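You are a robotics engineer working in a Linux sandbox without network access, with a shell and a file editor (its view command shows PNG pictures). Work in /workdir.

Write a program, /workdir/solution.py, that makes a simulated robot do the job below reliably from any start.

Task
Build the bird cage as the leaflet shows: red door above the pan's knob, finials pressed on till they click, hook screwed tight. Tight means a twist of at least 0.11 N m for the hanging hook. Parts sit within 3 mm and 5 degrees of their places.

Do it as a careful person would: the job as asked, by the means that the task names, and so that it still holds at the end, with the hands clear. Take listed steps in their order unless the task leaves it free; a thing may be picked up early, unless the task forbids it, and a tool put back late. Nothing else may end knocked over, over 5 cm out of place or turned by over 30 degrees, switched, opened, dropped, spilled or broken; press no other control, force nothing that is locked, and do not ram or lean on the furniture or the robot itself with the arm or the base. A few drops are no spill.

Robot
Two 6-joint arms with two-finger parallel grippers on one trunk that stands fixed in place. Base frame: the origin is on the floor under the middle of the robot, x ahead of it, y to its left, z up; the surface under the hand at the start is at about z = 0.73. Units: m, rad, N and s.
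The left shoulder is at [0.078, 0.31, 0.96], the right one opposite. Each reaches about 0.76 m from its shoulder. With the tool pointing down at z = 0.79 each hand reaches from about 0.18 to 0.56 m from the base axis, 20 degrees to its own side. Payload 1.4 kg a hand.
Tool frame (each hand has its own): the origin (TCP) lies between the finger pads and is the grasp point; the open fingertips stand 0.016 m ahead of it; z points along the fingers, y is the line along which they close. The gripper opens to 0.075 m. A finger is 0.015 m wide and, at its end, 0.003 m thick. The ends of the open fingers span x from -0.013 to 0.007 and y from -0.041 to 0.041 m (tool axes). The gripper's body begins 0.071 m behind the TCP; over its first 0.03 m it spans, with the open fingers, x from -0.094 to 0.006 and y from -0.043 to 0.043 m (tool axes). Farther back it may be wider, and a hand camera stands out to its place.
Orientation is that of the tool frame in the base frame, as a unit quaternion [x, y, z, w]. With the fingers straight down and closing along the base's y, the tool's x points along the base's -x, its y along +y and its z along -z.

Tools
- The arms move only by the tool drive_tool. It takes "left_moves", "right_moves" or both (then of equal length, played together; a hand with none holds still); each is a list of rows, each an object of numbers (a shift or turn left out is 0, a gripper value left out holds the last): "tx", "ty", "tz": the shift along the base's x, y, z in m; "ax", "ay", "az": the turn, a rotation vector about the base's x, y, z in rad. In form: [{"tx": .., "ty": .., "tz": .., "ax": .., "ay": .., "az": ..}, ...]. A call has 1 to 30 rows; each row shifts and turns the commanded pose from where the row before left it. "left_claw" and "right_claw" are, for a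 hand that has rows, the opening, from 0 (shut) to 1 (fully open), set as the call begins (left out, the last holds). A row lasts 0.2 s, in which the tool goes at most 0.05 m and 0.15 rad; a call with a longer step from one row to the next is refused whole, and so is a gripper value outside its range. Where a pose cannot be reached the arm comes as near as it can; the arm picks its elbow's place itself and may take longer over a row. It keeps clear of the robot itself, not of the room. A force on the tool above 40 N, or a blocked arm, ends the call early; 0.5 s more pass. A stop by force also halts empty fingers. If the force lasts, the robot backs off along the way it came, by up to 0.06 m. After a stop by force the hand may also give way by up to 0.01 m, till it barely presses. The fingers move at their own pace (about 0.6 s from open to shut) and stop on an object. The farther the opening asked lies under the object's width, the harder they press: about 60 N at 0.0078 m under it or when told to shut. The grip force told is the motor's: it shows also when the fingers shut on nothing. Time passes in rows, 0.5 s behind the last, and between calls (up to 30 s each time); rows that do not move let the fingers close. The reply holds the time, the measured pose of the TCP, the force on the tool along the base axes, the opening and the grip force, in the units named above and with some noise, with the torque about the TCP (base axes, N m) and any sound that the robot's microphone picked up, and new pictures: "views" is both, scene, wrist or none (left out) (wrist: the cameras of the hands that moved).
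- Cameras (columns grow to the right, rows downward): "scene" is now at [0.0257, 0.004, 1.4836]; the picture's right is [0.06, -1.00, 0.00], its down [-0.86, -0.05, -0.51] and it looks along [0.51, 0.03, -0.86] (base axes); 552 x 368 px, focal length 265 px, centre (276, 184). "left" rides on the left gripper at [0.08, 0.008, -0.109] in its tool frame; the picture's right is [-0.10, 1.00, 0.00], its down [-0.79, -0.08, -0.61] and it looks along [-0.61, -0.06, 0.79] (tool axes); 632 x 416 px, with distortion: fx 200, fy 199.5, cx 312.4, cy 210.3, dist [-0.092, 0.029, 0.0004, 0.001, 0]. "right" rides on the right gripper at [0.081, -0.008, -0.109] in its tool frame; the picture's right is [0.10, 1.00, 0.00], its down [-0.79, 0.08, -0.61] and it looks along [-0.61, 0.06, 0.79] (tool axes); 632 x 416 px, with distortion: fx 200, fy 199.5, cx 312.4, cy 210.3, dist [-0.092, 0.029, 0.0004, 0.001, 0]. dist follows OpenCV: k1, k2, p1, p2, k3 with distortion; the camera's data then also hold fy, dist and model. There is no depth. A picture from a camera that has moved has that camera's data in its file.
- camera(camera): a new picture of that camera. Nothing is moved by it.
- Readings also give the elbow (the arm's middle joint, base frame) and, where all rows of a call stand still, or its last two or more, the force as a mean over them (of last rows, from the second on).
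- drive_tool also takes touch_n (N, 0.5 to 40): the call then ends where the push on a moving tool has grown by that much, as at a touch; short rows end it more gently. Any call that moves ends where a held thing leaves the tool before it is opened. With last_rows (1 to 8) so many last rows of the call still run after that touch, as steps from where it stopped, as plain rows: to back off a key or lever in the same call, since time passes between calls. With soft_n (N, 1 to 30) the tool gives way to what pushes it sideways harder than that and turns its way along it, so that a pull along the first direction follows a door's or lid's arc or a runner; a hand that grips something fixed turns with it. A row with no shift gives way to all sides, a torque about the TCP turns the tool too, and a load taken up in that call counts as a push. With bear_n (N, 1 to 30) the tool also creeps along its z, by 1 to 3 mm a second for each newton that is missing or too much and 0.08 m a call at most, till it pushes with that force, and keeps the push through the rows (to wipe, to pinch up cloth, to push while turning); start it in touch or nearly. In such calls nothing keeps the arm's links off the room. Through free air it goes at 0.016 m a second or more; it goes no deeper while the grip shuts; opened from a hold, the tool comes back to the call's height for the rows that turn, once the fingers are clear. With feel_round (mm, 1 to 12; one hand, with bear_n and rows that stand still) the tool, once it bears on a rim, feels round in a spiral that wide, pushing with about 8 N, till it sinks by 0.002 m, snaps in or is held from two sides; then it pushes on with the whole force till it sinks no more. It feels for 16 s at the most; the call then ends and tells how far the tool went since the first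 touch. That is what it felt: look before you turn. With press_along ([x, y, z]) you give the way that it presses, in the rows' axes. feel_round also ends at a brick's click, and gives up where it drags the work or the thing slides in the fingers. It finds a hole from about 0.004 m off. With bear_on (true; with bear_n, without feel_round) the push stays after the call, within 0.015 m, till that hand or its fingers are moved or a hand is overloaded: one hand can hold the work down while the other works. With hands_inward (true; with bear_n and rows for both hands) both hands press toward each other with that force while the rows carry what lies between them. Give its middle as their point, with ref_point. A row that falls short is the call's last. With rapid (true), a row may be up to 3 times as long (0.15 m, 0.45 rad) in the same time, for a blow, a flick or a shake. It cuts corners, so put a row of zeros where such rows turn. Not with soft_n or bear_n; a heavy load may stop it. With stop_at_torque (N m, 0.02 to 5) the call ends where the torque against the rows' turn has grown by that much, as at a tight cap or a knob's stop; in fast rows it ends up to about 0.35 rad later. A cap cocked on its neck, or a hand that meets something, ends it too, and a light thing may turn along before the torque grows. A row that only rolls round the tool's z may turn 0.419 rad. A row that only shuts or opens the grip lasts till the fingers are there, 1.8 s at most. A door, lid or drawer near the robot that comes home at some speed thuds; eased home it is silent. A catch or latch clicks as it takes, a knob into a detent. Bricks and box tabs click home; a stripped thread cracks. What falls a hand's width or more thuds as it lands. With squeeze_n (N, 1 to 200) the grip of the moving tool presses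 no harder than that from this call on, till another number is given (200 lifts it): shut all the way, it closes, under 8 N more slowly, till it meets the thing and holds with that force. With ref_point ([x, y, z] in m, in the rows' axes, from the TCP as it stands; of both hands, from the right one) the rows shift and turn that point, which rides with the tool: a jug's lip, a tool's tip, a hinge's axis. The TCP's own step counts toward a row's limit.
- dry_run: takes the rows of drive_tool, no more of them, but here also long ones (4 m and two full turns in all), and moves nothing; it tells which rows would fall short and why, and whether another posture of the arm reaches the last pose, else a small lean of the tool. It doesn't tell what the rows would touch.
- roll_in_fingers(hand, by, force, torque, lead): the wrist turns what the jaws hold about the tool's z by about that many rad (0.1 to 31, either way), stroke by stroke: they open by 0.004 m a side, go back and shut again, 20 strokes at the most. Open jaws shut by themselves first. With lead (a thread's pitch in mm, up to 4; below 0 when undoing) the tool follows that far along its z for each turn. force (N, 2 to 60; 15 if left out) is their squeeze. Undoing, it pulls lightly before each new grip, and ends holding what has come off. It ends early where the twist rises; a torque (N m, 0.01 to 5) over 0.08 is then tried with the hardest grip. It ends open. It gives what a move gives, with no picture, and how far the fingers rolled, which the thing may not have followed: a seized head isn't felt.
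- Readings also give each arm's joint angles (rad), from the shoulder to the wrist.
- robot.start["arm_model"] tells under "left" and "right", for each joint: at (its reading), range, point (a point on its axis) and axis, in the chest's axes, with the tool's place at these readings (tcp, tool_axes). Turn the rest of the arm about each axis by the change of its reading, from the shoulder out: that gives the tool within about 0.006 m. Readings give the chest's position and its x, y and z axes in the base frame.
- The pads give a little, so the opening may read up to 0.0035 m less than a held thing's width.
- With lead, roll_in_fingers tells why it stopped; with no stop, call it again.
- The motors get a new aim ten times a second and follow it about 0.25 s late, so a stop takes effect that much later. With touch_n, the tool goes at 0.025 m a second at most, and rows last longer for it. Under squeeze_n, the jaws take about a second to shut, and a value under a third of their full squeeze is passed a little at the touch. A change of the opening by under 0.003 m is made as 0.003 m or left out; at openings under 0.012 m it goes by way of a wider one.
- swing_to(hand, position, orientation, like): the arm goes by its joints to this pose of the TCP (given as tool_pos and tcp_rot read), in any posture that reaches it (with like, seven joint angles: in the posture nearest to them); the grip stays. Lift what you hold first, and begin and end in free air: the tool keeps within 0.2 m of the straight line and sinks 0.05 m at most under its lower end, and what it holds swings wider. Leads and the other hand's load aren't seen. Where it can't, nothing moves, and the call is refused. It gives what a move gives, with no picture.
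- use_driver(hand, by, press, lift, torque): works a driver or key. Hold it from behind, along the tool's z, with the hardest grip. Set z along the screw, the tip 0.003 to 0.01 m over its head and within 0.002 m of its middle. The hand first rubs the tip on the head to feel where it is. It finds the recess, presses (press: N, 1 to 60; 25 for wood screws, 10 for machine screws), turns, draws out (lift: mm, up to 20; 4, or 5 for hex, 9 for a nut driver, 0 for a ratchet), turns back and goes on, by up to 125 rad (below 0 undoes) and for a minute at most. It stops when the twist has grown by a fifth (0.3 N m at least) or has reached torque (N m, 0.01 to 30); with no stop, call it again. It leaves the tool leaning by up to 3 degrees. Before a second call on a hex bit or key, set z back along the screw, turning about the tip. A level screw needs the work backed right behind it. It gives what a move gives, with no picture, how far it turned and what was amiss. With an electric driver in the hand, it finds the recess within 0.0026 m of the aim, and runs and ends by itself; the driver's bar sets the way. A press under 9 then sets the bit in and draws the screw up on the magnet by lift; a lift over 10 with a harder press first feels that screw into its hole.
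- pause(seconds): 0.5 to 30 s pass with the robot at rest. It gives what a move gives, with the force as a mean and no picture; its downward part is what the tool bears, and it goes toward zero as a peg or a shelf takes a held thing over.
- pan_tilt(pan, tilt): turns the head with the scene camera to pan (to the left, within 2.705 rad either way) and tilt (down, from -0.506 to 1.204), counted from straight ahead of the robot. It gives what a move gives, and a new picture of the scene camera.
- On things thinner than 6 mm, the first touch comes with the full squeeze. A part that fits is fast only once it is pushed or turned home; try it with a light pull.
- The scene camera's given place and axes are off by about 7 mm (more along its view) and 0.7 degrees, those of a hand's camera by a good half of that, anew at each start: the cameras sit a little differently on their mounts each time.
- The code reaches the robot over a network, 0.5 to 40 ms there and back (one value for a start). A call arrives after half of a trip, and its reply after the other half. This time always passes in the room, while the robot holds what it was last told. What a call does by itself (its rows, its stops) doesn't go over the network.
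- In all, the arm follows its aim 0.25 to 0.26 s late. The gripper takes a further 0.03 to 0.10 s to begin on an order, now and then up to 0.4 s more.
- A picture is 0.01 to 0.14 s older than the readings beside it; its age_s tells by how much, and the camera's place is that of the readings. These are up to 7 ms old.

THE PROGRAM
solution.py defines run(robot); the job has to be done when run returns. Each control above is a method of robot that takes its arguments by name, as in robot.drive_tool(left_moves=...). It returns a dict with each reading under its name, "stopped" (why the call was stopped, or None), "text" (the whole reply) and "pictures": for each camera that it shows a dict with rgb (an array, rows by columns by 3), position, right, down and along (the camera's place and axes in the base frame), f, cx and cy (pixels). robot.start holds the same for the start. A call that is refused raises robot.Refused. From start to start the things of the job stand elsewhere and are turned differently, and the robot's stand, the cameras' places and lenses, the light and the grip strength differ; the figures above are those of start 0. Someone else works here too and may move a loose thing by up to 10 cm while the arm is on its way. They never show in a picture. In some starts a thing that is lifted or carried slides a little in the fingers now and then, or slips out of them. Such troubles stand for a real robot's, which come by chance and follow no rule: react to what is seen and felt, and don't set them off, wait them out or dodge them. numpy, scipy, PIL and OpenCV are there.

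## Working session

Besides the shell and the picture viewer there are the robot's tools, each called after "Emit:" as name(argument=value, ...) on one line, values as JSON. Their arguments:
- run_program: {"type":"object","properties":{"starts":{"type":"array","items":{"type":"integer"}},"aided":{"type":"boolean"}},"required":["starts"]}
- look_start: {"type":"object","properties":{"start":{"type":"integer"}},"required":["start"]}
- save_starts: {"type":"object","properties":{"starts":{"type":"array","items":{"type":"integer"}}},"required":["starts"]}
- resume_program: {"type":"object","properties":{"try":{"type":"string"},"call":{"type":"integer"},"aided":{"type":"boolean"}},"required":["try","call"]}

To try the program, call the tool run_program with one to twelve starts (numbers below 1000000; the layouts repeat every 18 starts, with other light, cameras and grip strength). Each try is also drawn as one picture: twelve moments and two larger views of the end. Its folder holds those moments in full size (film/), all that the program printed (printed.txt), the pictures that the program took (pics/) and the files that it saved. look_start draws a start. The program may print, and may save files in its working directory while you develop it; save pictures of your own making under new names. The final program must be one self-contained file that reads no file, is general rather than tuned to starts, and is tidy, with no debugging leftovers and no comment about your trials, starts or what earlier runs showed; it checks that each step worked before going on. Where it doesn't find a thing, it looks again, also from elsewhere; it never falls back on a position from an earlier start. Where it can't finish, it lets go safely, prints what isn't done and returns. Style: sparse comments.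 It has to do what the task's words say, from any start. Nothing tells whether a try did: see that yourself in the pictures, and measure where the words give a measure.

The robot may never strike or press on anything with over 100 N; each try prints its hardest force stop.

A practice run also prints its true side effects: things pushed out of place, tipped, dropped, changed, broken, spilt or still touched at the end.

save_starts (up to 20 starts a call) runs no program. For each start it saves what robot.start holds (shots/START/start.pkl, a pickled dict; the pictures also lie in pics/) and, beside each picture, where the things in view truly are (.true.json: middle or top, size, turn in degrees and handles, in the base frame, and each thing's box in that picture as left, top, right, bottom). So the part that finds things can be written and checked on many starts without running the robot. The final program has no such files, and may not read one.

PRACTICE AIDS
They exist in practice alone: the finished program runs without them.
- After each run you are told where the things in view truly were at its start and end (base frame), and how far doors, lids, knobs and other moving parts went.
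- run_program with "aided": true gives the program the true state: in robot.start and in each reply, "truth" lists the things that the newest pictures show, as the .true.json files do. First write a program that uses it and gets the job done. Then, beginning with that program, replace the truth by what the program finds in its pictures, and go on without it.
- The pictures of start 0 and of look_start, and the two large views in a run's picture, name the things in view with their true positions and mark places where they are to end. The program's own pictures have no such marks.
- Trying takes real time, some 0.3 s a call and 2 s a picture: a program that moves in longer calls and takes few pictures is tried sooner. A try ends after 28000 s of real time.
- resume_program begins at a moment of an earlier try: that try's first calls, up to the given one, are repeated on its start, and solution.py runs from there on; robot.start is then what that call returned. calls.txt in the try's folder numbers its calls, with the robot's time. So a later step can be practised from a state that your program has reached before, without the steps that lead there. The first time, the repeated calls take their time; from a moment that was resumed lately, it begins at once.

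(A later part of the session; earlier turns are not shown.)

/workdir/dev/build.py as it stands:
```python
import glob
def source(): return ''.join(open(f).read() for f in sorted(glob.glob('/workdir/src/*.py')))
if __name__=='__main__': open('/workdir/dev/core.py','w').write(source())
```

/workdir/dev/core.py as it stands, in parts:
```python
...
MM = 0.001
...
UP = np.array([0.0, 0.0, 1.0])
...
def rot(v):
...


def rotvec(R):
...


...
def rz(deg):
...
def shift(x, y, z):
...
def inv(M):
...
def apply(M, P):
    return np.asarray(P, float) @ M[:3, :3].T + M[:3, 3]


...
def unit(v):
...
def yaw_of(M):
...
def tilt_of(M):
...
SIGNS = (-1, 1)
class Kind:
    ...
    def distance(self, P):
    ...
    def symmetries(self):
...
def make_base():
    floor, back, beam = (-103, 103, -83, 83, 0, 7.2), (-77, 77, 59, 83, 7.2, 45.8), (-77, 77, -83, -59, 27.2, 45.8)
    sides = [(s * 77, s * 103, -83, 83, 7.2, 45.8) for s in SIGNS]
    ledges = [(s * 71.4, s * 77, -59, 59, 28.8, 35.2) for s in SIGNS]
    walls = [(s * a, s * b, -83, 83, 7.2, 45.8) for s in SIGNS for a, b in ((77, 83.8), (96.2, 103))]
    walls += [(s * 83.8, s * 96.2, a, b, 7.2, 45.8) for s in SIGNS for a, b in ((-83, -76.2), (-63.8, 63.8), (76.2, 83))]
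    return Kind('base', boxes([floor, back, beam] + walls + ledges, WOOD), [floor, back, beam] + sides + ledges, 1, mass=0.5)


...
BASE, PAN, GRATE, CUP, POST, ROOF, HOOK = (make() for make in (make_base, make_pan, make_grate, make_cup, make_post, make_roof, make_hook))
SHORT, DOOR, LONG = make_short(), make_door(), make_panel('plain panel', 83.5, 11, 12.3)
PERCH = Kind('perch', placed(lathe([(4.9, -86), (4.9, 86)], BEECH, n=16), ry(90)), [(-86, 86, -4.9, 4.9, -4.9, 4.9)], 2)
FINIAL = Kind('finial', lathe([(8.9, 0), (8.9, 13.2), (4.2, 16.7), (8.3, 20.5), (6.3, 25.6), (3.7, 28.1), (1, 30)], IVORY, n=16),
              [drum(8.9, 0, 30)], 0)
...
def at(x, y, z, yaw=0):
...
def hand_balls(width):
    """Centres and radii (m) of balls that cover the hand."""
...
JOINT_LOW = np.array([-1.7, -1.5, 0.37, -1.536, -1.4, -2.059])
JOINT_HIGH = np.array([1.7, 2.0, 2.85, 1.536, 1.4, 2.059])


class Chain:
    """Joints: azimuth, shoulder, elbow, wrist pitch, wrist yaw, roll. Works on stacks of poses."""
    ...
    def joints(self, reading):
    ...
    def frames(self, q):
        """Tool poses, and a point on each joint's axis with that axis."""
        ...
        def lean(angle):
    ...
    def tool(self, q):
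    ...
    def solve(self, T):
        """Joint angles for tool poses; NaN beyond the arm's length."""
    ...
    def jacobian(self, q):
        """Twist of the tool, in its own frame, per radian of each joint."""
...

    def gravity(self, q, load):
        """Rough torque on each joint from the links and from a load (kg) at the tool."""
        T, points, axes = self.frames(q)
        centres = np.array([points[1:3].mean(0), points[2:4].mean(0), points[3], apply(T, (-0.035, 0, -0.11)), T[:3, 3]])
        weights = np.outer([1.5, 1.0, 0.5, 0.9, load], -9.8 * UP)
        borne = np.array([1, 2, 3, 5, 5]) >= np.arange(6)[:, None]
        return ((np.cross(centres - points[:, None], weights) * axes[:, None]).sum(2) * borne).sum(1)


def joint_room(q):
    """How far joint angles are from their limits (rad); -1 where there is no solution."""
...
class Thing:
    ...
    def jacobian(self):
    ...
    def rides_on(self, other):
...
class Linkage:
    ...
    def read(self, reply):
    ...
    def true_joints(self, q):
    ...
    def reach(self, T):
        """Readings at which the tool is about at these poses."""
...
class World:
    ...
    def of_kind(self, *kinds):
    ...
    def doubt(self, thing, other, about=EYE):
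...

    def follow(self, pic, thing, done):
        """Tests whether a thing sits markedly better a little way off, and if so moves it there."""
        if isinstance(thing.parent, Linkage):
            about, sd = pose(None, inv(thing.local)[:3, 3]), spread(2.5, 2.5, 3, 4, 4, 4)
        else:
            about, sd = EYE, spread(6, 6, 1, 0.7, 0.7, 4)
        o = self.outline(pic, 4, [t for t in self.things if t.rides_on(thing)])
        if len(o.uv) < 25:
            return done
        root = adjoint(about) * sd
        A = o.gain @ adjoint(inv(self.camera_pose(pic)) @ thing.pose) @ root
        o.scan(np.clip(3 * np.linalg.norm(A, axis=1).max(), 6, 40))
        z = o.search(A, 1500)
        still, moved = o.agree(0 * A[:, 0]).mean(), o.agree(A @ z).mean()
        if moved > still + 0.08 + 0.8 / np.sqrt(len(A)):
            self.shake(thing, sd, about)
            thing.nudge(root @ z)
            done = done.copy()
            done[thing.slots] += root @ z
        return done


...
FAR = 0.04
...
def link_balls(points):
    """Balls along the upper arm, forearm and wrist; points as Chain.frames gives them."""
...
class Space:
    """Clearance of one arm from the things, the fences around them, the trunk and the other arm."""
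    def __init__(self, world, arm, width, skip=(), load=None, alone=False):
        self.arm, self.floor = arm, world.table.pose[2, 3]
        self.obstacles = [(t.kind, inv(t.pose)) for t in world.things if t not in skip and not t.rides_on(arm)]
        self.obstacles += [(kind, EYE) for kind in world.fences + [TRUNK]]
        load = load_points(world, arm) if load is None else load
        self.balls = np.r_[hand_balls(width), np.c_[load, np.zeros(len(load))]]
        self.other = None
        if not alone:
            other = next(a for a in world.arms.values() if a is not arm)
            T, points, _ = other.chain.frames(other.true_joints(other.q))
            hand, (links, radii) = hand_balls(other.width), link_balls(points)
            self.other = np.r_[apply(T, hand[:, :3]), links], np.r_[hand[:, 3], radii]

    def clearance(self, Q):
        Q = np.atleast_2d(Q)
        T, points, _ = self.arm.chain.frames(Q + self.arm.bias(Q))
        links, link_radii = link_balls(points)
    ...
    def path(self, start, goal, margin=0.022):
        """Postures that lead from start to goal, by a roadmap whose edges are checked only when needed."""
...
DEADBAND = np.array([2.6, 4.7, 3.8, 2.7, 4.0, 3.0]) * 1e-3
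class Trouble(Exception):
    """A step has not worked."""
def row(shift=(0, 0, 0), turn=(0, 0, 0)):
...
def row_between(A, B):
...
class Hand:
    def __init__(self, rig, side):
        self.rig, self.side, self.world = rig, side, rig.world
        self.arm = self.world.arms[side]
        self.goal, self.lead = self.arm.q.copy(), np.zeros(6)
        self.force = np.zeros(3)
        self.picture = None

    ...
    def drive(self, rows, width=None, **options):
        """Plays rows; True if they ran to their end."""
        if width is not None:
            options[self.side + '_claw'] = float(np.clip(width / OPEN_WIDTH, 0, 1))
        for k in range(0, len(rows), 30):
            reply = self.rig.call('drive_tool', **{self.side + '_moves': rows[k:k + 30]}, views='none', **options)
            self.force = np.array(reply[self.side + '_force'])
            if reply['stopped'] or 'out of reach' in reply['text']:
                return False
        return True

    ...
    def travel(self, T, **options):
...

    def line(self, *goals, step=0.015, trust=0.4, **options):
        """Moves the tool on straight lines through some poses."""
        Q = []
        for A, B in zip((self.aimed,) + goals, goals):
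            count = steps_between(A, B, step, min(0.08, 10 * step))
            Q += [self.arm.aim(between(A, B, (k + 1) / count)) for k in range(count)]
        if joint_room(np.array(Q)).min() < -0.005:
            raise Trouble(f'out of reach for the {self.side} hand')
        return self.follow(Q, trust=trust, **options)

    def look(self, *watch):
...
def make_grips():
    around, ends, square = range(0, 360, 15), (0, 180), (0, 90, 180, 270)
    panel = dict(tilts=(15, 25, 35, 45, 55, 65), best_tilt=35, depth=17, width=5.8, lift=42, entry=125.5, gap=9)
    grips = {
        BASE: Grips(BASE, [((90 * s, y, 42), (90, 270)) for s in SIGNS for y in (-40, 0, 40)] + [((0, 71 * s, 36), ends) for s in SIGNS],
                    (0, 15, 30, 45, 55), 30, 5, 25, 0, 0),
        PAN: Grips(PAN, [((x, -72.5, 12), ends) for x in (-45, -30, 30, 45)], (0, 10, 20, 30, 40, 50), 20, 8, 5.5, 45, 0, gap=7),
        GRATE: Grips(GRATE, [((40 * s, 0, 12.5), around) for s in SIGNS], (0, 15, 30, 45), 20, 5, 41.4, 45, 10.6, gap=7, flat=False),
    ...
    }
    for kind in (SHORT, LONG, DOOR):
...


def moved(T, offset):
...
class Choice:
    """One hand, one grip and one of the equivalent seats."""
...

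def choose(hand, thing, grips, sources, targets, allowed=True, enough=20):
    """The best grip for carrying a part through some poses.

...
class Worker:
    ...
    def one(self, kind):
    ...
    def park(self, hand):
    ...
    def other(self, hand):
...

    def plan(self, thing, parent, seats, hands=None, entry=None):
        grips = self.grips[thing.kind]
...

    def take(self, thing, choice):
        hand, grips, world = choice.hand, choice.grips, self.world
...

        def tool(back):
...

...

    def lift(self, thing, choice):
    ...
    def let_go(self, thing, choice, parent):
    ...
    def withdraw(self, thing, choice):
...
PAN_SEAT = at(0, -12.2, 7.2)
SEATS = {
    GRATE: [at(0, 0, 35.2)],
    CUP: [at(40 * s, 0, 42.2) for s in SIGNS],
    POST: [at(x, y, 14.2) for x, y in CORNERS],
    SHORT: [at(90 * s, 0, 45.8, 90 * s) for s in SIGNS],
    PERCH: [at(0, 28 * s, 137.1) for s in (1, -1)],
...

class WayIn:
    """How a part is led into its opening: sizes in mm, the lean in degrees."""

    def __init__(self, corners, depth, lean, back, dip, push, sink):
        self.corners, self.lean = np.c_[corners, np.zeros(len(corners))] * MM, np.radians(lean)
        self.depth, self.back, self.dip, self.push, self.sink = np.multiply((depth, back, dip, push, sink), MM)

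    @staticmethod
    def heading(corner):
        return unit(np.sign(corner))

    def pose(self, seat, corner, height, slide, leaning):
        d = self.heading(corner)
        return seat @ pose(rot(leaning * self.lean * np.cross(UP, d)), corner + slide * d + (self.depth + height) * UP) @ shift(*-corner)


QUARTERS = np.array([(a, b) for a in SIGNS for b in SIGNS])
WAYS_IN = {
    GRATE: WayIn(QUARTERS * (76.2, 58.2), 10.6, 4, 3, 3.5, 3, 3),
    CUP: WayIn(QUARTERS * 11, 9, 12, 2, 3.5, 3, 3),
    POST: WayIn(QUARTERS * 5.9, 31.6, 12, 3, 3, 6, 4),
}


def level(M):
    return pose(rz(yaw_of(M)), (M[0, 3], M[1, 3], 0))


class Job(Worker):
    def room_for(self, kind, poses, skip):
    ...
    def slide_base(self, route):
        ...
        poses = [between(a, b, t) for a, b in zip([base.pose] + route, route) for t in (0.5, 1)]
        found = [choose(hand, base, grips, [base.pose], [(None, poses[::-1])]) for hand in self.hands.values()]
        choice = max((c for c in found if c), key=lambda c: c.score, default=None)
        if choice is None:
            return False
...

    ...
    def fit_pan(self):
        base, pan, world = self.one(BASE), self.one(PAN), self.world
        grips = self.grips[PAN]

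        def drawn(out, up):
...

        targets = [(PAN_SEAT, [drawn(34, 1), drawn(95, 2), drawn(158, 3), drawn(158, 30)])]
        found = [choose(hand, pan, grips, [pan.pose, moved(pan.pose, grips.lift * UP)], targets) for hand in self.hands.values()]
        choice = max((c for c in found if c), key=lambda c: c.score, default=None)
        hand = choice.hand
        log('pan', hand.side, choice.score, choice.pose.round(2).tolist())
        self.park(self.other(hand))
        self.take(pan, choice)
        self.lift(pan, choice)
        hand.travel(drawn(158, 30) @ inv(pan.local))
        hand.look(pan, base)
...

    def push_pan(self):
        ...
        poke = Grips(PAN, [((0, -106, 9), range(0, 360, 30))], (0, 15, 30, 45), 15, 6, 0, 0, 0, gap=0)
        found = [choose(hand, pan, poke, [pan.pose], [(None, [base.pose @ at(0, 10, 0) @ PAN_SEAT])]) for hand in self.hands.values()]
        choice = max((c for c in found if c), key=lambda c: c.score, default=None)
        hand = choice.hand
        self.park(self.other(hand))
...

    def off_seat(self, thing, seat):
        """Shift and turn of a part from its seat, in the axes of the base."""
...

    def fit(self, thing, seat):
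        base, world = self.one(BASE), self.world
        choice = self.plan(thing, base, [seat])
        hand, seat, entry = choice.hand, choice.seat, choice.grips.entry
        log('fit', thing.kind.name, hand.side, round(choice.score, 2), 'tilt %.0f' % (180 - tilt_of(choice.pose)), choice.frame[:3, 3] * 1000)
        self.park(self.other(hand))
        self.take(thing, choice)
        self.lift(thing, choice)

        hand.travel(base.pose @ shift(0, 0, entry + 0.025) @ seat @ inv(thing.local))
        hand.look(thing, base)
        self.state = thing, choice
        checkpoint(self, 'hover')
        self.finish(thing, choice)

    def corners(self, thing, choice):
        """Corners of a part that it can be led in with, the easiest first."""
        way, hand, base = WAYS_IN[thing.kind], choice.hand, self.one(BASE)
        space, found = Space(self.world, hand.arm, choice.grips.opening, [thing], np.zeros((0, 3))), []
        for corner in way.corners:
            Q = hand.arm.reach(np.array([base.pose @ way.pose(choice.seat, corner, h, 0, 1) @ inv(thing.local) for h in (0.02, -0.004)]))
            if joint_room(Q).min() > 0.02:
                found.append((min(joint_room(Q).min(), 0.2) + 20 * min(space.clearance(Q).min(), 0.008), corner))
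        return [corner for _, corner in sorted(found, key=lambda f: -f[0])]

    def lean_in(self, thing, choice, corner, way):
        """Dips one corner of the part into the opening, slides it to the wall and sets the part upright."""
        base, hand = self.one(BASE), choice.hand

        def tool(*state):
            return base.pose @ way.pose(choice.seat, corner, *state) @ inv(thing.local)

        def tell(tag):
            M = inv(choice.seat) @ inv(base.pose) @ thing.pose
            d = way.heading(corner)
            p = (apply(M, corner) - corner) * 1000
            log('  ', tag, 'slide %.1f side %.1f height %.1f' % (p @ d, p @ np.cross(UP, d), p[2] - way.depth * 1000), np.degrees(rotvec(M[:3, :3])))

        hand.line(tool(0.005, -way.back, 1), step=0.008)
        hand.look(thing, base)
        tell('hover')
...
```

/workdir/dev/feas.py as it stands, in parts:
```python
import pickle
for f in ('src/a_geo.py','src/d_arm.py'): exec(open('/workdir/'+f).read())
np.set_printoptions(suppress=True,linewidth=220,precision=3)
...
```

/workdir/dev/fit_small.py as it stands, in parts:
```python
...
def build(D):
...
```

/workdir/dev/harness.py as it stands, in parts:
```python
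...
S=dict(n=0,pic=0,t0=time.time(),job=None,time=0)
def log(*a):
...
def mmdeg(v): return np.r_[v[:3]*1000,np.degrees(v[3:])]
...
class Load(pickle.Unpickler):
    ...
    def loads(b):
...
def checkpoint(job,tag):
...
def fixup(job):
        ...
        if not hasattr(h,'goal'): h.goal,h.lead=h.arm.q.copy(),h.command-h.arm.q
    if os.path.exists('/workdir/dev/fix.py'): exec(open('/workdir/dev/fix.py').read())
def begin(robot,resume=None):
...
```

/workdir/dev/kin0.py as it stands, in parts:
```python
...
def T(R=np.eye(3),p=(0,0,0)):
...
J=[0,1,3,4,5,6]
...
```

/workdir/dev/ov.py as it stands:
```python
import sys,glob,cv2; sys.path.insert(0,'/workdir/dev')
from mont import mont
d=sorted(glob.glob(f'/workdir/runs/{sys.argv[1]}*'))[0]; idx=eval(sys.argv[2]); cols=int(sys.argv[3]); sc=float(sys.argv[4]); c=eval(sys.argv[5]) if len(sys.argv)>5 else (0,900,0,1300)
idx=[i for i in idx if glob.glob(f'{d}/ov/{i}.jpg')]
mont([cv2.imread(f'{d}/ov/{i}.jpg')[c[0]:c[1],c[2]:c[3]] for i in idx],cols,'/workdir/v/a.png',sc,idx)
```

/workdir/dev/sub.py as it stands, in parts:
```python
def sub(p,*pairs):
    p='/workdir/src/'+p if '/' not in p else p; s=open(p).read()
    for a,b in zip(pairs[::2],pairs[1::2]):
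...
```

View /workdir/runs/010_start22/film.png

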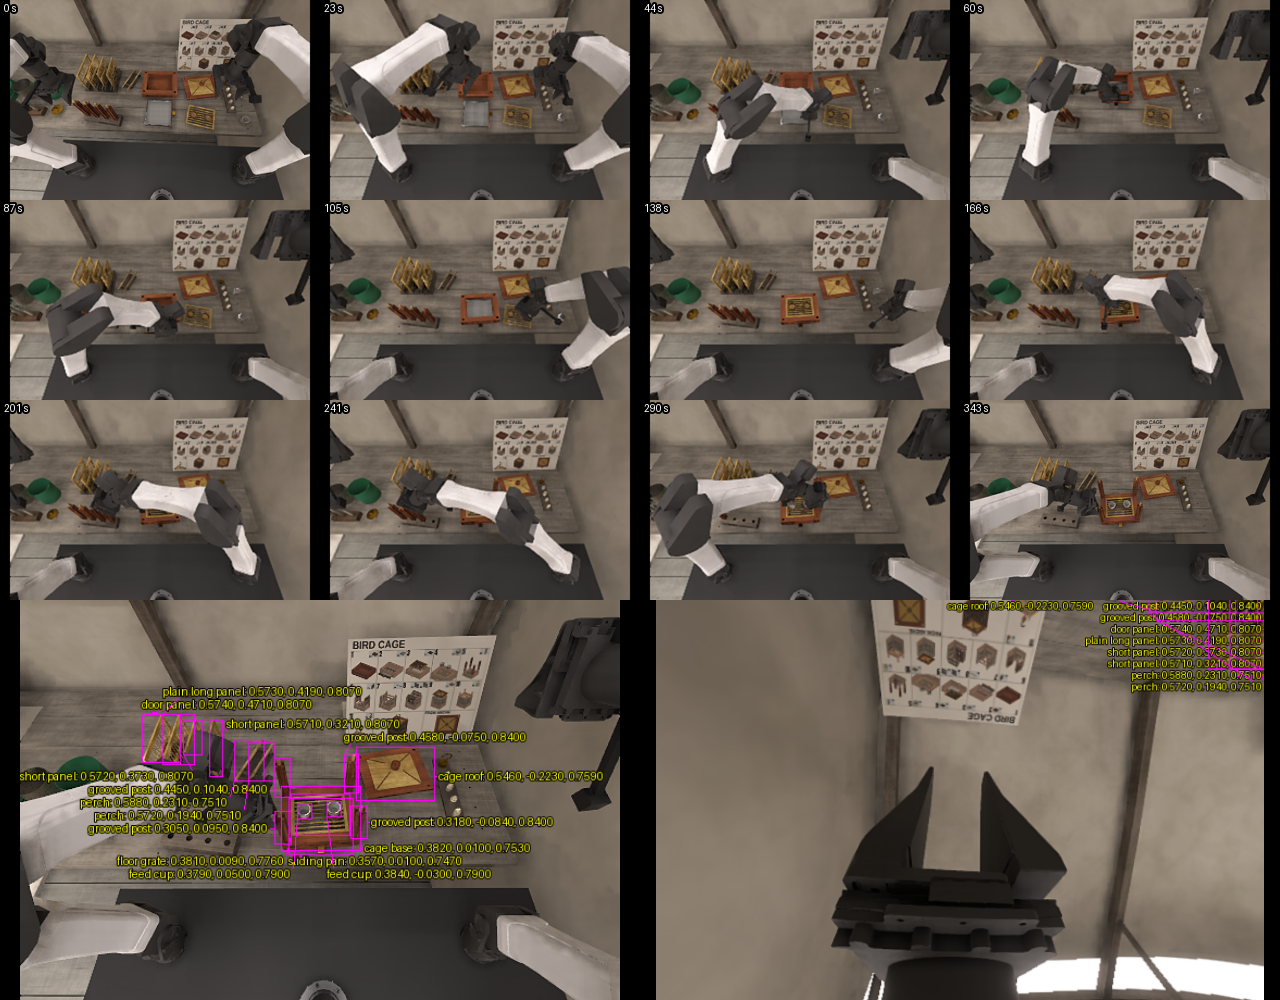

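```bash
cd /workdir && sed -n 40,60p dev/ex.py; cat > dev/stiff.py <<'E'
exec(open('/workdir/dev/t.py').read())
L=pickle.load(open('/workdir/runs/005_start1/log.pkl','rb'))
st=L[0][2]; ch=Chain(st,'right')
k0=[i for i,l in enumerate(L) if isinstance(l[1],dict) and 'touch_n' in l[1]][0]
q=ch.joints(L[k0][2]['right_joint angles']); C=ch.tool(q); out=[]
for name,args,r in L[k0+1:k0+23]:
    for rw in args['right_moves']: C=moved(C,np.array([rw.get(k,0) for k in ('tx','ty','tz')]))
    q=ch.joints(r['right_joint angles']); T=ch.tool(q); J=ch.jacobian(q)
    w=np.r_[T[:3,:3].T@r['right_force'],T[:3,:3].T@r['right_torque']]
    out.append(np.r_[(ch.solve(C)-q)*1000,-J.T@w]); print(out[-1],r['right_force'])
out=np.array(out)
for j in range(6): print(j,np.polyfit(out[:,j]/1000,out[:,6+j],1),np.corrcoef(out[:,j],out[:,6+j])[0,1])
E
python3 dev/stiff.py
```

```text
    if ok(A,B): return [B]
    for up in (0.04,0.08,0.12,0.18):
        for back in (0,0.06,0.12):
            A2=A.copy();B2=B.copy();A2[:3,3]+=[-back,0,up];B2[:3,3]+=[-back,0,up]
            for W in ([A2,B],[B2,B],[A2,B2,B]):
                if all(ok(a,b) for a,b in zip([A]+W,W)): return W
    return None
class R:
    def __init__(s,robot): s.r=robot; s.last=dict(robot.start); s.log=[('start',{},robot.start)]
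    def call(s,name,**k):
        o=getattr(s.r,name)(**k); s.log.append((name,k,o)); s.last.update(o); return o
    def pose(s,h): return T(Rot.from_quat(s.last[h+'_tcp_rot']).as_matrix(),s.last[h+'_tool_pos'])
    def go(s,h,B,views='wrist',step=0.04,**k):
        A=s.pose(h); d=B[:3,3]-A[:3,3]; w=Rot.from_matrix(B[:3,:3]@A[:3,:3].T).as_rotvec()
        n=min(27,int(max(np.linalg.norm(d)/step,np.linalg.norm(w)/0.12))+1)
        rows=[dict(zip(['tx','ty','tz','ax','ay','az'],map(float,np.r_[d,w]/n)))]*n+[{}]*3
        o=s.call('drive_tool',**{h+'_moves':rows},views=views,**k)
        M=s.pose(h)
        print(len(s.log)-1,h,'aim',np.round(B[:3,3],3),'err',np.round((M-B)[:3,3]*1000,1),np.round(np.degrees(Rot.from_matrix(M[:3,:3]@B[:3,:3].T).as_rotvec()),1),o['stopped'],o[h+'_force'],o[h+'_gripper_width'])
        return o
    def save(s): pickle.dump(s.log,open('log.pkl','wb'))
[-2.   -0.    0.    0.    0.   -0.    0.27  0.03  0.15  0.09  0.13  0.05] [0.4, -0.9, -0.2]
[-2.   -0.    0.    0.    0.   -0.    0.27  0.25  0.36  0.17  0.12  0.02] [0.6, -0.8, 0.4]
[-0.    7.72 -1.14 -6.58  0.   -0.    0.14  0.49  0.32  0.06  0.07  0.04] [0.1, -0.5, 1.8]
[ -0.    15.49  -0.36 -14.13   0.    -0.     0.36   1.78   0.87   0.17   0.18   0.06] [-0.8, -1.1, 6.5]
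[ -0.    23.3    0.35 -20.65   0.    -0.     0.33   0.92  -0.07  -0.23   0.16   0.06] [-2.1, -1.0, 4.5]
[ -0.    31.15  -1.01 -29.15   0.    -0.    -0.     2.1    0.71   0.01  -0.02  -0.02] [-1.9, 0.1, 8.4]
[ -0.    37.05  -0.44 -35.61   0.    -0.     0.01   2.38   0.6   -0.1    0.04  -0.  ] [-2.8, 0.1, 9.9]
[ -0.    44.98   0.06 -44.04   0.    -0.     0.33   2.54  -0.13  -0.59   0.13   0.  ] [-5.4, -0.8, 12.3]
[  4.76  44.85   0.34 -42.27  -2.87   6.12   0.23   2.46  -0.22  -0.64   0.12   0.05] [-5.5, -0.6, 12.2]
[  6.52  44.75   0.56 -44.45   1.26   8.24   0.38   2.8    0.26  -0.41   0.22   0.04] [-4.7, -1.0, 12.7]
[  8.29  44.68   0.71 -44.57   8.38   9.37   0.32   3.14   0.04  -0.59   0.19   0.11] [-6.1, -1.0, 14.7]
[ 10.05  44.64   0.8  -44.64  16.51  12.49   0.82   2.82   0.41  -0.3    0.44   0.12] [-4.3, -2.4, 12.4]
[ 12.82  44.63   0.83 -44.66  20.63  16.62   0.55   3.3    0.73  -0.21   0.37   0.11] [-4.2, -1.6, 14.0]
[ 12.59  44.65   0.79 -44.62  29.76  17.74   0.96   3.3    0.48  -0.35   0.56   0.2 ] [-5.0, -3.0, 14.5]
[  9.59  36.71   0.29 -36.19  34.76  15.74   0.76   2.94   0.47  -0.31   0.46   0.14] [-4.3, -2.3, 12.9]
[  9.59  30.81  -0.28 -27.72  34.76  15.74   0.6    2.11   0.32  -0.21   0.37   0.14] [-3.2, -1.9, 9.2]
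[  9.59  22.95   1.08 -23.22  34.76  15.74   0.74   1.13  -0.21  -0.35   0.39   0.13] [-2.9, -2.3, 5.8]
[  9.59  15.13   0.37 -14.69  34.76  15.74   0.8    1.09   0.34  -0.01   0.47   0.12] [-1.1, -2.4, 4.4]
[ 9.59  8.36 -0.42 -6.13 34.76 15.74  0.81  0.47  0.03 -0.09  0.45  0.14] [-0.8, -2.5, 2.2]
[ 9.59  0.63 -1.27  2.45 34.76 15.74  0.62  0.85  0.7   0.28  0.34  0.05] [0.5, -1.8, 2.4]
[ 7.59 -5.05 -2.2   6.06  6.76 11.74  0.14 -0.06  0.19  0.13  0.09  0.08] [0.7, -0.6, -0.7]
[ 0.59 -1.69 -3.2   2.7   6.76  5.74 -0.31  0.09  0.37  0.21 -0.14  0.02] [1.0, 0.8, -0.4]
0 [47.84  0.16] 0.7593917165431743
1 [59.9   0.22] 0.9537004229469217
2 [-68.03   0.29] -0.22948049401897028
3 [12.45  0.14] 0.8537369799269624
4 [9.89 0.1 ] 0.8285885388826413
5 [6.62 0.02] 0.828955407583051
```

```bash
cd /workdir && cat > /tmp/e.py <<'E'
import sys,re; sys.path.insert(0,'/workdir/dev')
from sub import sub
def cut(p,a,b,new):
    p='/workdir/src/'+p; s=open(p).read(); i=s.index(a); j=s.index(b,i) if b else len(s)
    open(p,'w').write(s[:i]+new+s[j:])
open('/workdir/dev/sub.py','a').write('''
def cut(p,a,b,new):
    p='/workdir/src/'+p if '/' not in p else p; s=open(p).read(); i=s.index(a); j=s.index(b,i) if b else len(s)
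    open(p,'w').write(s[:i]+new+s[j:])
''')
sub('d_arm.py',"JOINT_HIGH = np.array([1.7, 2.0, 2.85, 1.536, 1.4, 2.059])\n","JOINT_HIGH = np.array([1.7, 2.0, 2.85, 1.536, 1.4, 2.059])\nSTIFFNESS = np.array([70.0, 70.0, 70.0, 11.0, 10.0, 9.0])\n",
"    def gravity(",'''    def torques(self, q, force, point=(0, 0, 0), moment=(0, 0, 0)):
        """Joint torques that make a point of the tool push with this force (base axes)."""
        T, points, axes = self.frames(q)
        return ((np.cross(apply(T, point)[..., None, :] - points, force) + moment) * axes).sum(-1)

    def gravity(''')
sub('a_geo.py',"    return np.asarray(P, float) @ M[:3, :3].T + M[:3, 3]","    return np.asarray(P, float) @ np.swapaxes(M[..., :3, :3], -1, -2) + M[..., :3, 3]")
cut('h_hand.py','    def follow(','    def go(','''    def follow(self, Q, pauses=(), trust=1.0, push=None, **options):
        """Goes through postures, each a row apart. The command leads each joint by its friction.

        'trust' is the share of the remaining error that is put down to the arm and not to a touch.
        'push' are joint torques to build up on the way."""
        goal, lead, command, rows = self.goal, self.lead, self.goal + self.lead + self.strain, []
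        strain = np.zeros(6) if push is None else push / STIFFNESS
        Q = list(Q) + [Q[-1]] * int(np.abs(strain - self.strain).max() / 0.03 + 1 - len(Q))
        for k, (q, bent) in enumerate(zip(Q, np.linspace(self.strain, strain, len(Q) + 1)[1:])):
            goal, lead = q, np.clip(lead + 4 * (q - goal), -DEADBAND, DEADBAND)
            before, command = command, goal + lead + bent
            rows += [row_between(*self.arm.chain.tool([before, command]))] + [row()] * (k in pauses)
        done = self.drive(rows + [row()], **options)
        self.goal, self.lead, self.strain = goal + (trust if done else 1) * (self.arm.q - goal), lead, strain * done
        return done

''')
sub('h_hand.py',"self.goal, self.lead = self.arm.q.copy(), np.zeros(6)","self.goal, self.lead, self.strain = self.arm.q.copy(), np.zeros(6), np.zeros(6)",
"def line(self, *goals, step=0.015, trust=0.4, **options):\n        \"\"\"Moves the tool on straight lines through some poses.\"\"\"",
"def line(self, *goals, step=0.015, force=None, point=(0, 0, 0), **options):\n        \"\"\"Moves the tool on straight lines through some poses, and ends pushing with a force at a point of it.\"\"\"",
"return self.follow(Q, trust=trust, **options)","""if force is None:
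            return self.follow(Q, trust=0.4, **options)
        return self.follow(Q, trust=0, push=self.arm.chain.torques(Q[-1], force, point), **options)""",
"            self.force = np.array(reply[self.side + '_force'])\n","            self.force, self.torque = (np.array(reply[self.side + key]) for key in ('_force', '_torque'))\n",
"        self.force = np.zeros(3)\n","        self.force, self.torque = np.zeros((2, 3))\n")
sub('g_plan.py','''            other = next(a for a in world.arms.values() if a is not arm)
            T, points, _ = other.chain.frames(other.true_joints(other.q))
            hand, (links, radii) = hand_balls(other.width), link_balls(points)
            self.other = np.r_[apply(T, hand[:, :3]), links], np.r_[hand[:, 3], radii]
''','''            other = next(a for a in world.arms.values() if a is not arm)
            self.avoid(other, other.q, other.width)

    def avoid(self, other, q, width):
        T, points, _ = other.chain.frames(other.true_joints(q))
        hand, (links, radii) = hand_balls(width), link_balls(points)
        self.other = np.r_[apply(T, hand[:, :3]), links], np.r_[hand[:, 3], radii]
''')
cut('i_grip.py','def choose(',None,'''def choices(hand, thing, grips, sources, targets, allowed=True, enough=20):
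    """Grips for carrying a part through some poses, the best first.

    'sources' are the poses of the part where it is taken, from its resting place on. 'targets' lists
    (seat, poses) in the same way for every place it may go to, from the final pose outward."""
    def postures(poses):
        T = np.array([X @ grips.poses for X in poses])
        away = grips.aways @ poses[0][:3, :3].T
        return hand.arm.reach(np.r_[T, [moved(T[0], d * away) for d in (0.02, 0.05)]])

    skip = [t for t in hand.world.things if t.rides_on(thing)]
    space = Space(hand.world, hand.arm, grips.opening, skip, np.zeros((0, 3)), alone=True)
    taking = postures(sources) if sources else None
    leaving = [postures(poses) for _, poses in targets]
    room = np.array([joint_room(Q).min(0) for Q in leaving])
    if sources:
        room = np.minimum(room, joint_room(taking).min(0))
    rough = np.where((room > 0.03) & allowed, np.minimum(room, 0.25) - grips.costs, -np.inf)
    found, gaps = [], {}
    for target, index in zip(*np.unravel_index(np.argsort(-rough, axis=None), rough.shape)):
        if len(found) >= enough or not np.isfinite(rough[target, index]):
            break
        if index not in gaps:
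            gaps[index] = space.clearance(taking[:, index]).min() if sources else FAR
        if gaps[index] > 0.0008:
            both = np.array([gaps[index], space.clearance(leaving[target][:, index]).min()])
            if both.min() > 0.0008:
                score = rough[target, index] + 0.15 * np.log(np.minimum(both, 0.012) / 0.012).sum()
                found.append(Choice(hand, grips, index, targets[target][0], score))
    return sorted(found, key=lambda c: -c.score)


def choose(hands, *task, **options):
    return max((c for hand in hands for c in choices(hand, *task, **options)[:1]), key=lambda c: c.score, default=None)


def choose_pair(giver, taker, thing, grips, sources, targets):
    """Two grips and a pose at which a part can change hands, or None."""
    world = giver.world
    places = np.array([pose(rz(yaw), (x, y, z - thing.kind.high[2])) for x in (0.3, 0.35, 0.4, 0.45, 0.5) for y in (-0.06, 0, 0.06)
                       for z in (0.9, 1.0, 1.06, 1.12) for yaw in range(0, 360, 15)])

    def postures(c):
        T = places @ c.pose
        Q = c.hand.arm.reach(np.array([moved(T, d * places[:, :3, :3] @ c.away) for d in (0, 0.025, 0.05)]))
        balls = hand_balls(grips.opening)
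        return c, Q, joint_room(Q).min(0), np.concatenate([apply(moved(c.pose, d * c.away), balls[:, :3]) for d in (0, 0.025)]), np.tile(balls[:, 3], 2)

    firsts = [postures(c) for c in choices(giver, thing, grips, [], [(None, sources)])]
    seconds = [postures(c) for c in choices(taker, thing, grips, [], targets)]
    found = []
    for a, Qa, room_a, Pa, ra in firsts:
        for b, Qb, room_b, Pb, rb in seconds:
            room = np.minimum(room_a, room_b)
            if room.max() > 0.05 and (cdist(Pa, Pb) - ra[:, None] - rb).min() > 0.008:
                found += [(min(room[k], 0.25) + a.score + b.score - 0.2 * places[k, 2, 3], a, b, k, Qa[:, k], Qb[:, k])
                          for k in np.flatnonzero(room > 0.05)]
    for _, a, b, k, Qa, Qb in sorted(found, key=lambda f: -f[0])[:1500]:
        giving = Space(world, giver.arm, grips.opening, [thing], apply(inv(a.pose), thing.kind.points), alone=True)
        if giving.clearance(Qa[0])[0] > 0.025:
            taking = Space(world, taker.arm, grips.opening, [thing], np.zeros((0, 3)), alone=True)
            taking.avoid(giver.arm, Qa[0], grips.opening)
            if taking.clearance(Qb).min() > 0.008:
                return a, b, places[k]
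    return None
''')
sub('i_grip.py',"((90 * s, y, 42), (90, 270))","((90 * s, y, 43), (90, 270))")
sub('b_parts.py',"-59, 59, 28.8, 35.2)","-59, 59, 28.8, 37)")
cut('j_work.py','    def plan(','    def take(','''    def fetch(self, thing, targets):
        """Picks a part up so that it can go to one of the targets, if need be by way of the other hand."""
        grips, hands = self.grips[thing.kind], list(self.hands.values())
        sources = [thing.pose, moved(thing.pose, grips.lift * UP)]
        first = last = choose(hands, thing, grips, sources, targets)
        if first is None:
            hands.sort(key=lambda hand: np.linalg.norm(hand.arm.chain.foot - thing.pose[:3, 3]))
            pair = choose_pair(*hands, thing, grips, sources, targets)
            if pair is None:
                raise Trouble(f'no grip takes the {thing.kind.name} to its place')
            first, last, place = pair
            log('relay', place[:3, 3], yaw_of(place))
        for c in {first, last}:
            log('fit', thing.kind.name, c.hand.side, round(c.score, 2), 'tilt %.0f' % (180 - tilt_of(c.pose)), c.frame[:3, 3] * 1000, yaw_of(c.frame))
        self.park(self.other(first.hand))
        self.take(thing, first)
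        self.lift(thing, first)
        if last is not first:
            first.hand.travel(place @ inv(thing.local))
            first.hand.look(thing)
            self.take(thing, last)
            first.hand.drive([row()], width=grips.opening)
            first.hand.arm.load = 0.0
            self.withdraw(thing, first)
            self.park(first.hand)
            last.hand.look(thing)
        return last

''')
sub('k_job.py',"""        found = [choose(hand, base, grips, [base.pose], [(None, poses[::-1])]) for hand in self.hands.values()]
        choice = max((c for c in found if c), key=lambda c: c.score, default=None)
""","""        choice = choose(self.hands.values(), base, grips, [base.pose], [(None, poses[::-1])])
""","""        found = [choose(hand, pan, grips, [pan.pose, moved(pan.pose, grips.lift * UP)], targets) for hand in self.hands.values()]
        choice = max((c for c in found if c), key=lambda c: c.score, default=None)
        hand = choice.hand
        log('pan', hand.side, choice.score, choice.pose.round(2).tolist())
        self.park(self.other(hand))
        self.take(pan, choice)
        self.lift(pan, choice)
""","""        choice = self.fetch(pan, targets)
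        hand = choice.hand
""","""        found = [choose(hand, pan, poke, [pan.pose], [(None, [base.pose @ at(0, 10, 0) @ PAN_SEAT])]) for hand in self.hands.values()]
        choice = max((c for c in found if c), key=lambda c: c.score, default=None)
""","""        choice = choose(self.hands.values(), pan, poke, [pan.pose], [(None, [base.pose @ at(0, 10, 0) @ PAN_SEAT])])
""","        grips = self.grips[PAN]\n","","at(0, 0, 35.2)","at(0, 0, 38)","at(40 * s, 0, 42.2)","at(40 * s, 0, 45)")
cut('k_job.py','class WayIn:','def level(','''class WayIn:
    """How a part is led into its opening, one corner first. Sizes in mm, angles in degrees."""

    def __init__(self, corner, depth, lean=(0, 0), back=(0, 0), dip=2, above=5):
        self.corners = QUARTERS * np.r_[corner, 0] * MM
        self.lean, self.back = np.radians(np.r_[lean, 0]), np.r_[back, 0] * MM
        self.depth, self.dip, self.above = np.multiply((depth, dip, above), MM)

    def pose(self, corner, height, back, lean):
        """The part in the frame of its seat."""
        side = np.sign(corner)
        return pose(rot(lean * np.cross(UP, side * self.lean)), corner - back * side * self.back + (self.depth + height) * UP) @ shift(*-corner)


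QUARTERS = np.array([(a, b, 0) for a in SIGNS for b in SIGNS])
WAYS_IN = {
    GRATE: WayIn((76.2, 58.2), 7.8, (2.5, 3), (2, 2), 3),
    CUP: WayIn((11, 11), 9, (8.5, 8.5), (1.2, 1.2), 3),
    POST: WayIn((5.9, 5.9), 31.6, (9, 9), (2, 2), 2),
    SHORT: WayIn((63.5, 2.9), 139.7, (1.5, 10), (1, 1.5), 2),
    LONG: WayIn((83.5, 2.9), 139.7, (1.2, 10), (1, 1.5), 2),
    DOOR: WayIn((83.5, 2.9), 139.7, (1.2, 10), (1, 1.5), 2),
    ROOF: WayIn((90, 70), 21.6),
    FINIAL: WayIn((1, 1), 13.4),
    HOOK: WayIn((1, 1), 10.7),
}


''')
cut('k_job.py','    def fit(self',None,'''    def fit(self, thing, seat):
        base, way = self.one(BASE), WAYS_IN[thing.kind]
        targets = [(seat @ turn, [moved(base.pose @ seat @ turn, h * UP) for h in (0, way.depth / 2, way.depth + 0.025)])
                   for turn in thing.kind.symmetries()]
        choice = self.fetch(thing, targets)
        choice.hand.travel(base.pose @ shift(0, 0, way.depth + 0.03) @ choice.seat @ inv(thing.local))
        choice.hand.look(thing, base)
        self.state = thing, choice
        checkpoint(self, 'hover')
        self.finish(thing, choice)

    def corners(self, thing, choice):
        """Corners of a part that it can be led in with, the easiest first."""
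        way, hand, base = WAYS_IN[thing.kind], choice.hand, self.one(BASE)
        space, found = Space(self.world, hand.arm, choice.grips.opening, [thing], np.zeros((0, 3))), []
        for corner in way.corners:
            Q = hand.arm.reach(np.array([base.pose @ choice.seat @ way.pose(corner, h, 0, 1) @ inv(thing.local) for h in (0.01, -0.004)]))
            if joint_room(Q).min() > 0.03:
                found.append((min(joint_room(Q).min(), 0.2) + 20 * min(space.clearance(Q).min(), 0.008), corner))
        return [corner for _, corner in sorted(found, key=lambda f: -f[0])]

    def lean_in(self, thing, choice, corner):
        """Dips one corner of the part into the opening, slides it to the wall and sets the part upright."""
        base, hand, way = self.one(BASE), choice.hand, WAYS_IN[thing.kind]

        def tool(*state):
            return base.pose @ choice.seat @ way.pose(corner, *state) @ inv(thing.local)

        def lean_on(down, sideways, *states):
            force = (base.pose @ choice.seat)[:3, :3] @ unit(np.sign(corner) * way.back) * sideways - down * UP
            hand.line(*(tool(*state) for state in states), step=0.003, force=force, point=apply(thing.local, corner * (corner[0] < 0.05, 1, 1)))

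        def tell(tag):
            M = inv(choice.seat) @ inv(base.pose) @ thing.pose
            p = (apply(M, corner) - corner - way.depth * UP) * 1000 * (np.sign(corner) + UP)
            log('  ', tag, p, np.degrees(rotvec(M[:3, :3])), hand.force)

        hand.line(tool(way.above, 1, 1), step=0.008)
        hand.look(thing, base)
        tell('hover %s' % np.sign(corner[:2]))
        lean_on(0.5, 0, (0.002, 1, 1), (-way.dip, 1, 1))
        tell('dip')
        if way.lean.any():
            lean_on(0.9, 0.7, (-way.dip, 0, 1))
            tell('slid')
            lean_on(1.6, 0.3, *[(-way.dip - 0.004 * t, 0, 1 - t) for t in (1 / 3, 2 / 3, 1)])
            tell('up')
        lean_on(1, 0, (-way.dip - 0.004, 0, 0))
        hand.look(thing, base)
        tell('seen')
        lowest = inv(choice.seat) @ inv(base.pose) @ thing.pose
        return apply(lowest, way.corners)[:, 2].max() < way.depth - 0.002

    def finish(self, thing, choice):
        base, world, hand, seat, way = self.one(BASE), self.world, choice.hand, choice.seat, WAYS_IN[thing.kind]
        for corner in (self.corners(thing, choice) * 6)[:6]:
            if self.lean_in(thing, choice, corner):
                hand.line(base.pose @ seat @ inv(thing.local), step=0.005, force=-1.0 * UP, touch_n=5)
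                hand.look(thing, base)
                off = self.off_seat(thing, seat)
                log('down', mmdeg(off))
                if off[2] < 0.003:
                    break
            hand.line(base.pose @ shift(0, 0, way.depth + 0.008) @ seat @ inv(thing.local), step=0.005)
        self.release(thing, choice)

    def release(self, thing, choice):
        base, world, hand, seat = self.one(BASE), self.world, choice.hand, choice.seat
        hand.line(hand.pose)
        self.let_go(thing, choice, base)
        self.withdraw(thing, choice)
        hand.look(base, thing)
        log('seated', mmdeg(self.off_seat(thing, seat)), mmdeg(world.doubt(thing, base)))
        thing.seated = True

    def fit_perch(self, thing, seat):
        """A perch is lowered past the top rails at an angle, then turned square over its cradles."""
        base = self.one(BASE)
        stations = {yaw: [shift(0, 0, h) @ seat for h in (0, 0.018)] + [at(0, 0, z, yaw) for z in (156, 185, 230)] for yaw in (-20, 20)}
        targets = [([X @ turn for X in way], [base.pose @ X @ turn for X in way]) for way in stations.values() for turn in PERCH.symmetries()]
        choice = self.fetch(thing, targets)
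        hand, way = choice.hand, choice.seat
        choice.seat = way[0]

        def tool(X):
            return base.pose @ X @ inv(thing.local)

        hand.travel(tool(way[4]))
        hand.look(thing, base)
        for X in (shift(0, 0, 0.012) @ way[3], way[2], way[1]):
            hand.line(tool(X), step=0.005, touch_n=5)
            hand.look(thing, base)
            log('perch', mmdeg(self.off_seat(thing, X)))
        hand.line(tool(way[0]), step=0.004, force=-0.7 * UP)
        hand.look(thing, base)
        log('down', mmdeg(self.off_seat(thing, way[0])))
        self.release(thing, choice)

    def fit_all(self, kind):
        fit = self.fit_perch if kind is PERCH else self.fit
        for seat in SEATS[kind]:
            yield lambda seat=seat: fit(min((t for t in self.world.of_kind(kind) if not t.seated), key=lambda t: abs(t.pose[1, 3])), seat)

    def steps(self):
        yield self.survey
        yield self.fit_pan
        yield self.bring_base_near
        yield self.push_pan
        for kind in (GRATE, CUP, POST, SHORT, PERCH, LONG, DOOR, ROOF):
            yield from self.fit_all(kind)
''')
sub('/workdir/dev/harness.py',"    if os.path.exists('/workdir/dev/fix.py')","        if not hasattr(h,'strain'): h.strain=np.zeros(6)\n    if os.path.exists('/workdir/dev/fix.py')")
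E
python3 /tmp/e.py && python3 dev/build.py && cat > dev/dry.py <<'E'
"""Offline: run steps from a checkpoint against a kinematic stand-in (no pictures)."""
import sys,os; sys.path.insert(0,'/workdir/dev')
import build; open('/workdir/dev/core.py','w').write(build.source())
os.makedirs('/tmp/dry',exist_ok=True); os.chdir('/tmp/dry')
import harness; from harness import *
def load(run,n):
    job,S['n'],tag=Load.loads(open(glob.glob(f'/workdir/runs/{run}*')[0]+f'/ck/{n}.pkl','rb').read()); job.grips=make_grips(); fixup(job); return job
import glob
core.log=lambda *a:print(*a) if not str(a[0]).startswith('  ') else None
core.checkpoint=lambda *a:None
def follow(self,Q,pauses=(),trust=1,push=None,width=None,**k):
    self.goal=np.array(Q[-1]); self.arm.q=self.goal.copy(); S['rows']=S.get('rows',0)+len(Q)
    if width is not None: self.arm.width=width
    return True
def drive(self,rows,width=None,**k):
    if width is not None:
        self.arm.width=width
        if width==0:
            t=min(self.world.things,key=lambda t:(t.kind not in JOB[0].grips,t.kind.distance(apply(inv(t.pose),self.pose[None,:3,3]))[0]))
            self.arm.width=JOB[0].grips[t.kind].width
    return True
JOB=[None]
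Hand.follow=follow; Hand.drive=drive; Hand.look=lambda self,*w:None
def go(job,stop=99):
    JOB[0]=job
    for k,step in enumerate(job.steps()):
        if k<job.k or k>=stop: continue
        t=time.time(); S['rows']=0; step(); job.k=k+1; print('-- step',k,'%.1fs'%(time.time()-t),'rows',S['rows'])
if __name__=='__main__': go(load(sys.argv[1],int(sys.argv[2])))
E
python3 dev/dry.py 010 216
```

```text
relay [ 0.5 -0.1  0.8] -90.00000000000001
fit short panel left 0.22 tilt 45 [-30.   0. 132.] 0.0
fit short panel right 0.13 tilt 45 [  0.   0. 132.] 180.0
down [ 0. -0. -0. -0. -0.  0.]
seated [ 0. -0. -0. -0. -0.  0.] [3.8 2.2 1.6 0.9 1.3 0.8]
-- step 11 2.1s rows 163
fit short panel left 0.19 tilt 55 [ 30.   0. 132.] 0.0
down [ 0.  0.  0.  0. -0.  0.]
seated [ 0.  0.  0.  0. -0.  0.] [2.4 1.9 1.2 0.8 1.  0.8]
-- step 12 0.6s rows 114
fit perch left 0.18 tilt 20 [20.  0.  0.] 180.0
perch [-0.  0.  0.  0.  0.  0.]
perch [ 0.  0.  0.  0. -0.  0.]
perch [-0. -0.  0.  0. -0.  0.]
down [-0.  0.  0.  0. -0.  0.]
seated [-0.  0.  0.  0.  0.  0.] [1.3 1.  1.2 0.8 1.  0.8]
-- step 13 1.1s rows 73
fit perch left 0.18 tilt 20 [20.  0.  0.] 180.0
perch [-0.  0.  0.  0.  0.  0.]
perch [ 0.  0.  0.  0. -0.  0.]
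perch [ 0.  0. -0.  0. -0.  0.]
down [ 0.  0.  0.  0. -0.  0.]
seated [-0.  0.  0.  0. -0.  0.] [1.3 1.  1.4 0.8 1.  0.8]
-- step 14 0.6s rows 75
fit plain panel left 0.21 tilt 45 [  0.   0. 132.] 0.0
down [-0.  0. -0. -0.  0.  0.]
seated [-0.  0. -0. -0.  0.  0.] [2.1 1.4 1.  0.8 1.  0.8]
-- step 15 0.8s rows 102
fit door panel left 0.25 tilt 35 [-30.   0. 132.] 0.0
down [ 0.  0.  0.  0. -0.  0.]
seated [ 0.  0.  0.  0. -0.  0.] [2.2 1.3 1.5 0.8 1.  0.8]
-- step 16 0.6s rows 101
fit roof right 0.24 tilt 30 [ 0.  0. 42.] 180.0
down [ 0. -0. -0. -0. -0. -0.]
seated [ 0. -0. -0. -0. -0. -0.] [3.  1.5 1.3 0.8 1.1 1. ]
-- step 17 1.3s rows 103
```

```bash
cd /workdir && wc -l runs/010_start22/calls.txt && tail -2 runs/010_start22/calls.txt && echo "dict(stop=18,resume=('010_start22',216))" > dev/cfg.txt
```

```text
216 runs/010_start22/calls.txt
215 343.0 s drive_tool
216 343.0 s camera
```

Emit:
resume_program(try="010_start22", call=216, aided=true)

```text
start 22: the program ran to its end; ended at 376 s after 20 calls; force stops 0; side effects: cage right is still touched; picture: runs/011_start22/film.png
truly, at the start (base frame, m): cage base middle [0.544, 0.032, 0.753], turned -90.0 degrees; sliding pan middle [0.356, 0.019, 0.739], turned -1.0 degrees; floor grate middle [0.343, -0.203, 0.739], turned 78.0 degrees; feed cup middle [0.492, -0.453, 0.745], turned 63.0 degrees; feed cup middle [0.326, -0.435, 0.745], turned -89.0 degrees; grooved post middle [0.32, 0.407, 0.832], turned -98.0 degrees; grooved post middle [0.313, 0.356, 0.832], turned -98.0 degrees; grooved post middle [0.306, 0.304, 0.832], turned -98.0 degrees; grooved post middle [0.3, 0.253, 0.832], turned -98.0 degrees; door panel middle [0.574, 0.471, 0.807], turned -1.0 degrees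; plain long panel middle [0.573, 0.419, 0.807], turned -1.0 degrees; short panel middle [0.572, 0.373, 0.807], turned -1.0 degrees; short panel middle [0.571, 0.321, 0.807], turned -1.0 degrees; perch middle [0.588, 0.231, 0.751], turned -113.0 degrees; perch middle [0.572, 0.194, 0.751], turned -113.0 degrees; cage roof middle [0.546, -0.223, 0.759], turned -81.0 degrees
truly, at the end (base frame, m): cage base middle [0.382, 0.01, 0.753], turned -86.0 degrees; sliding pan middle [0.357, 0.01, 0.747], turned -86.0 degrees; floor grate middle [0.381, 0.009, 0.776], turned 94.0 degrees; feed cup middle [0.384, -0.03, 0.79], turned 81.0 degrees; feed cup middle [0.379, 0.05, 0.79], turned -43.0 degrees; grooved post middle [0.305, 0.095, 0.84], turned 95.0 degrees; grooved post middle [0.318, -0.084, 0.84], turned 94.0 degrees; grooved post middle [0.445, 0.104, 0.84], turned -176.0 degrees; grooved post middle [0.458, -0.075, 0.84], turned -176.0 degrees; door panel middle [0.574, 0.471, 0.807], turned -1.0 degrees; plain long panel middle [0.573, 0.419, 0.807], turned -1.0 degrees; short panel middle [0.572, 0.373, 0.807], turned -1.0 degrees; short panel middle [0.513, -0.035, 0.827], turned -89.0 degrees; perch middle [0.588, 0.231, 0.751], turned -113.0 degrees; perch middle [0.572, 0.194, 0.751], turned -113.0 degrees; cage roof middle [0.546, -0.223, 0.759], turned -81.0 degrees
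(thing.local))
    ~~~~~~~~~~~~~~~~~~^^^^^^^^^^^^^^^^^^^^^^^^^^^^^^^^^^^^^^^^^^^^^^^^^^^^^^^^^^^^^^^^^^^^^^^^^^^^
  File "/workdir/dev/core.py", line 1290, in travel
    self.go(self.arm.aim(T), **options)
    ~~~~~~~^^^^^^^^^^^^^^^^^^^^^^^^^^^^
  File "/workdir/dev/core.py", line 1278, in go
    raise Trouble(f'no clear way for the {self.side} hand')
core.Trouble: no clear way for the right hand
```

```bash
cd /workdir && cut -c1-200 runs/011_start22/trace.txt | head -24; python3 dev/ov.py 011 "[219,225,227,231,236]" 2 0.55
```

```text
[216] relay [ 0.5 -0.1  0.8] -90.00000000000001
[216] fit short panel left 0.22 tilt 45 [-30.   0. 132.] 0.0
[216] fit short panel right 0.13 tilt 45 [  0.   0. 132.] 180.0
[217] drive_tool l 19 {'left_claw': 0.32} t 348.8 F [-0.3, 0.3, -0.1] w 24.1
[218] see left inn 0.8 0.14 rack:0.63/186 [-0.1 -0.1  0.  -0.   0.   0. ] short panel:0.91/98 [-0.1 -0.   0.   0.  -0.   0. ]
[219] drive_tool l 4  t 350.4 F [0.0, -0.4, 0.1] w 24.1
[220] see left inn 1.5 0.25 short panel:0.90/114 [-0. -0.  0.  0.  0.  0.]
[221] drive_tool l 6  t 352.4 F [-0.1, -0.3, 0.3] w 24.1
[222] drive_tool l 1 {'squeeze_n': 200, 'left_claw': 0.0} t 353.3 F [-1.8, 0.2, 0.2] w 5.0
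[223] drive_tool l 7  t 355.3 F [0.3, -0.1, -0.5] w 5.0
[224] see left inn 0.4 0.06 short panel:0.85/94 [-0.   0.4  0.3  0.2 -0.  -0. ]
[225] drive_tool l 17  t 359.6 F [-2.4, 1.1, -0.2] w 5.0
[226] see left inn 0.8 0.12 short panel:0.74/95 [-0.3 -0.  -0.  -0.   0.1  0.1]
[227] drive_tool r 17 {'right_claw': 0.32} t 363.8 F [-0.8, 0.9, -0.4] w 24.1
[228] see right inn 2.6 0.43 short panel:0.73/116 [ 0.2 -0.2  0.1 -0.  -0.1 -0.1]
[229] drive_tool r 4  t 365.5 F [1.6, -0.6, 1.9] w 24.1
[230] see right inn 0.4 0.04 short panel:0.66/174 [ 0.2 -0.   0.1 -0.  -0.1  0. ]
[231] drive_tool r 6  t 367.6 F [1.0, -2.2, 2.1] w 24.1
[232] drive_tool r 1 {'squeeze_n': 200, 'right_claw': 0.0} t 368.5 F [-0.5, -2.0, 1.8] w 5.0
[233] drive_tool l 1 {'left_claw': 0.32} t 369.6 F [-0.5, 2.9, -1.9] w 23.9
[234] drive_tool l 6  t 371.3 F [-3.4, 0.7, -0.1] w 23.9
[235] drive_tool l 19  t 375.7 F [0.7, -0.5, -0.5] w 23.9
[236] see right inn 0.5 0.09 short panel:0.69/138 [-0.9  0.2 -0.3  0.   0.   0.2]
[236] Traceback (most recent call last):
```

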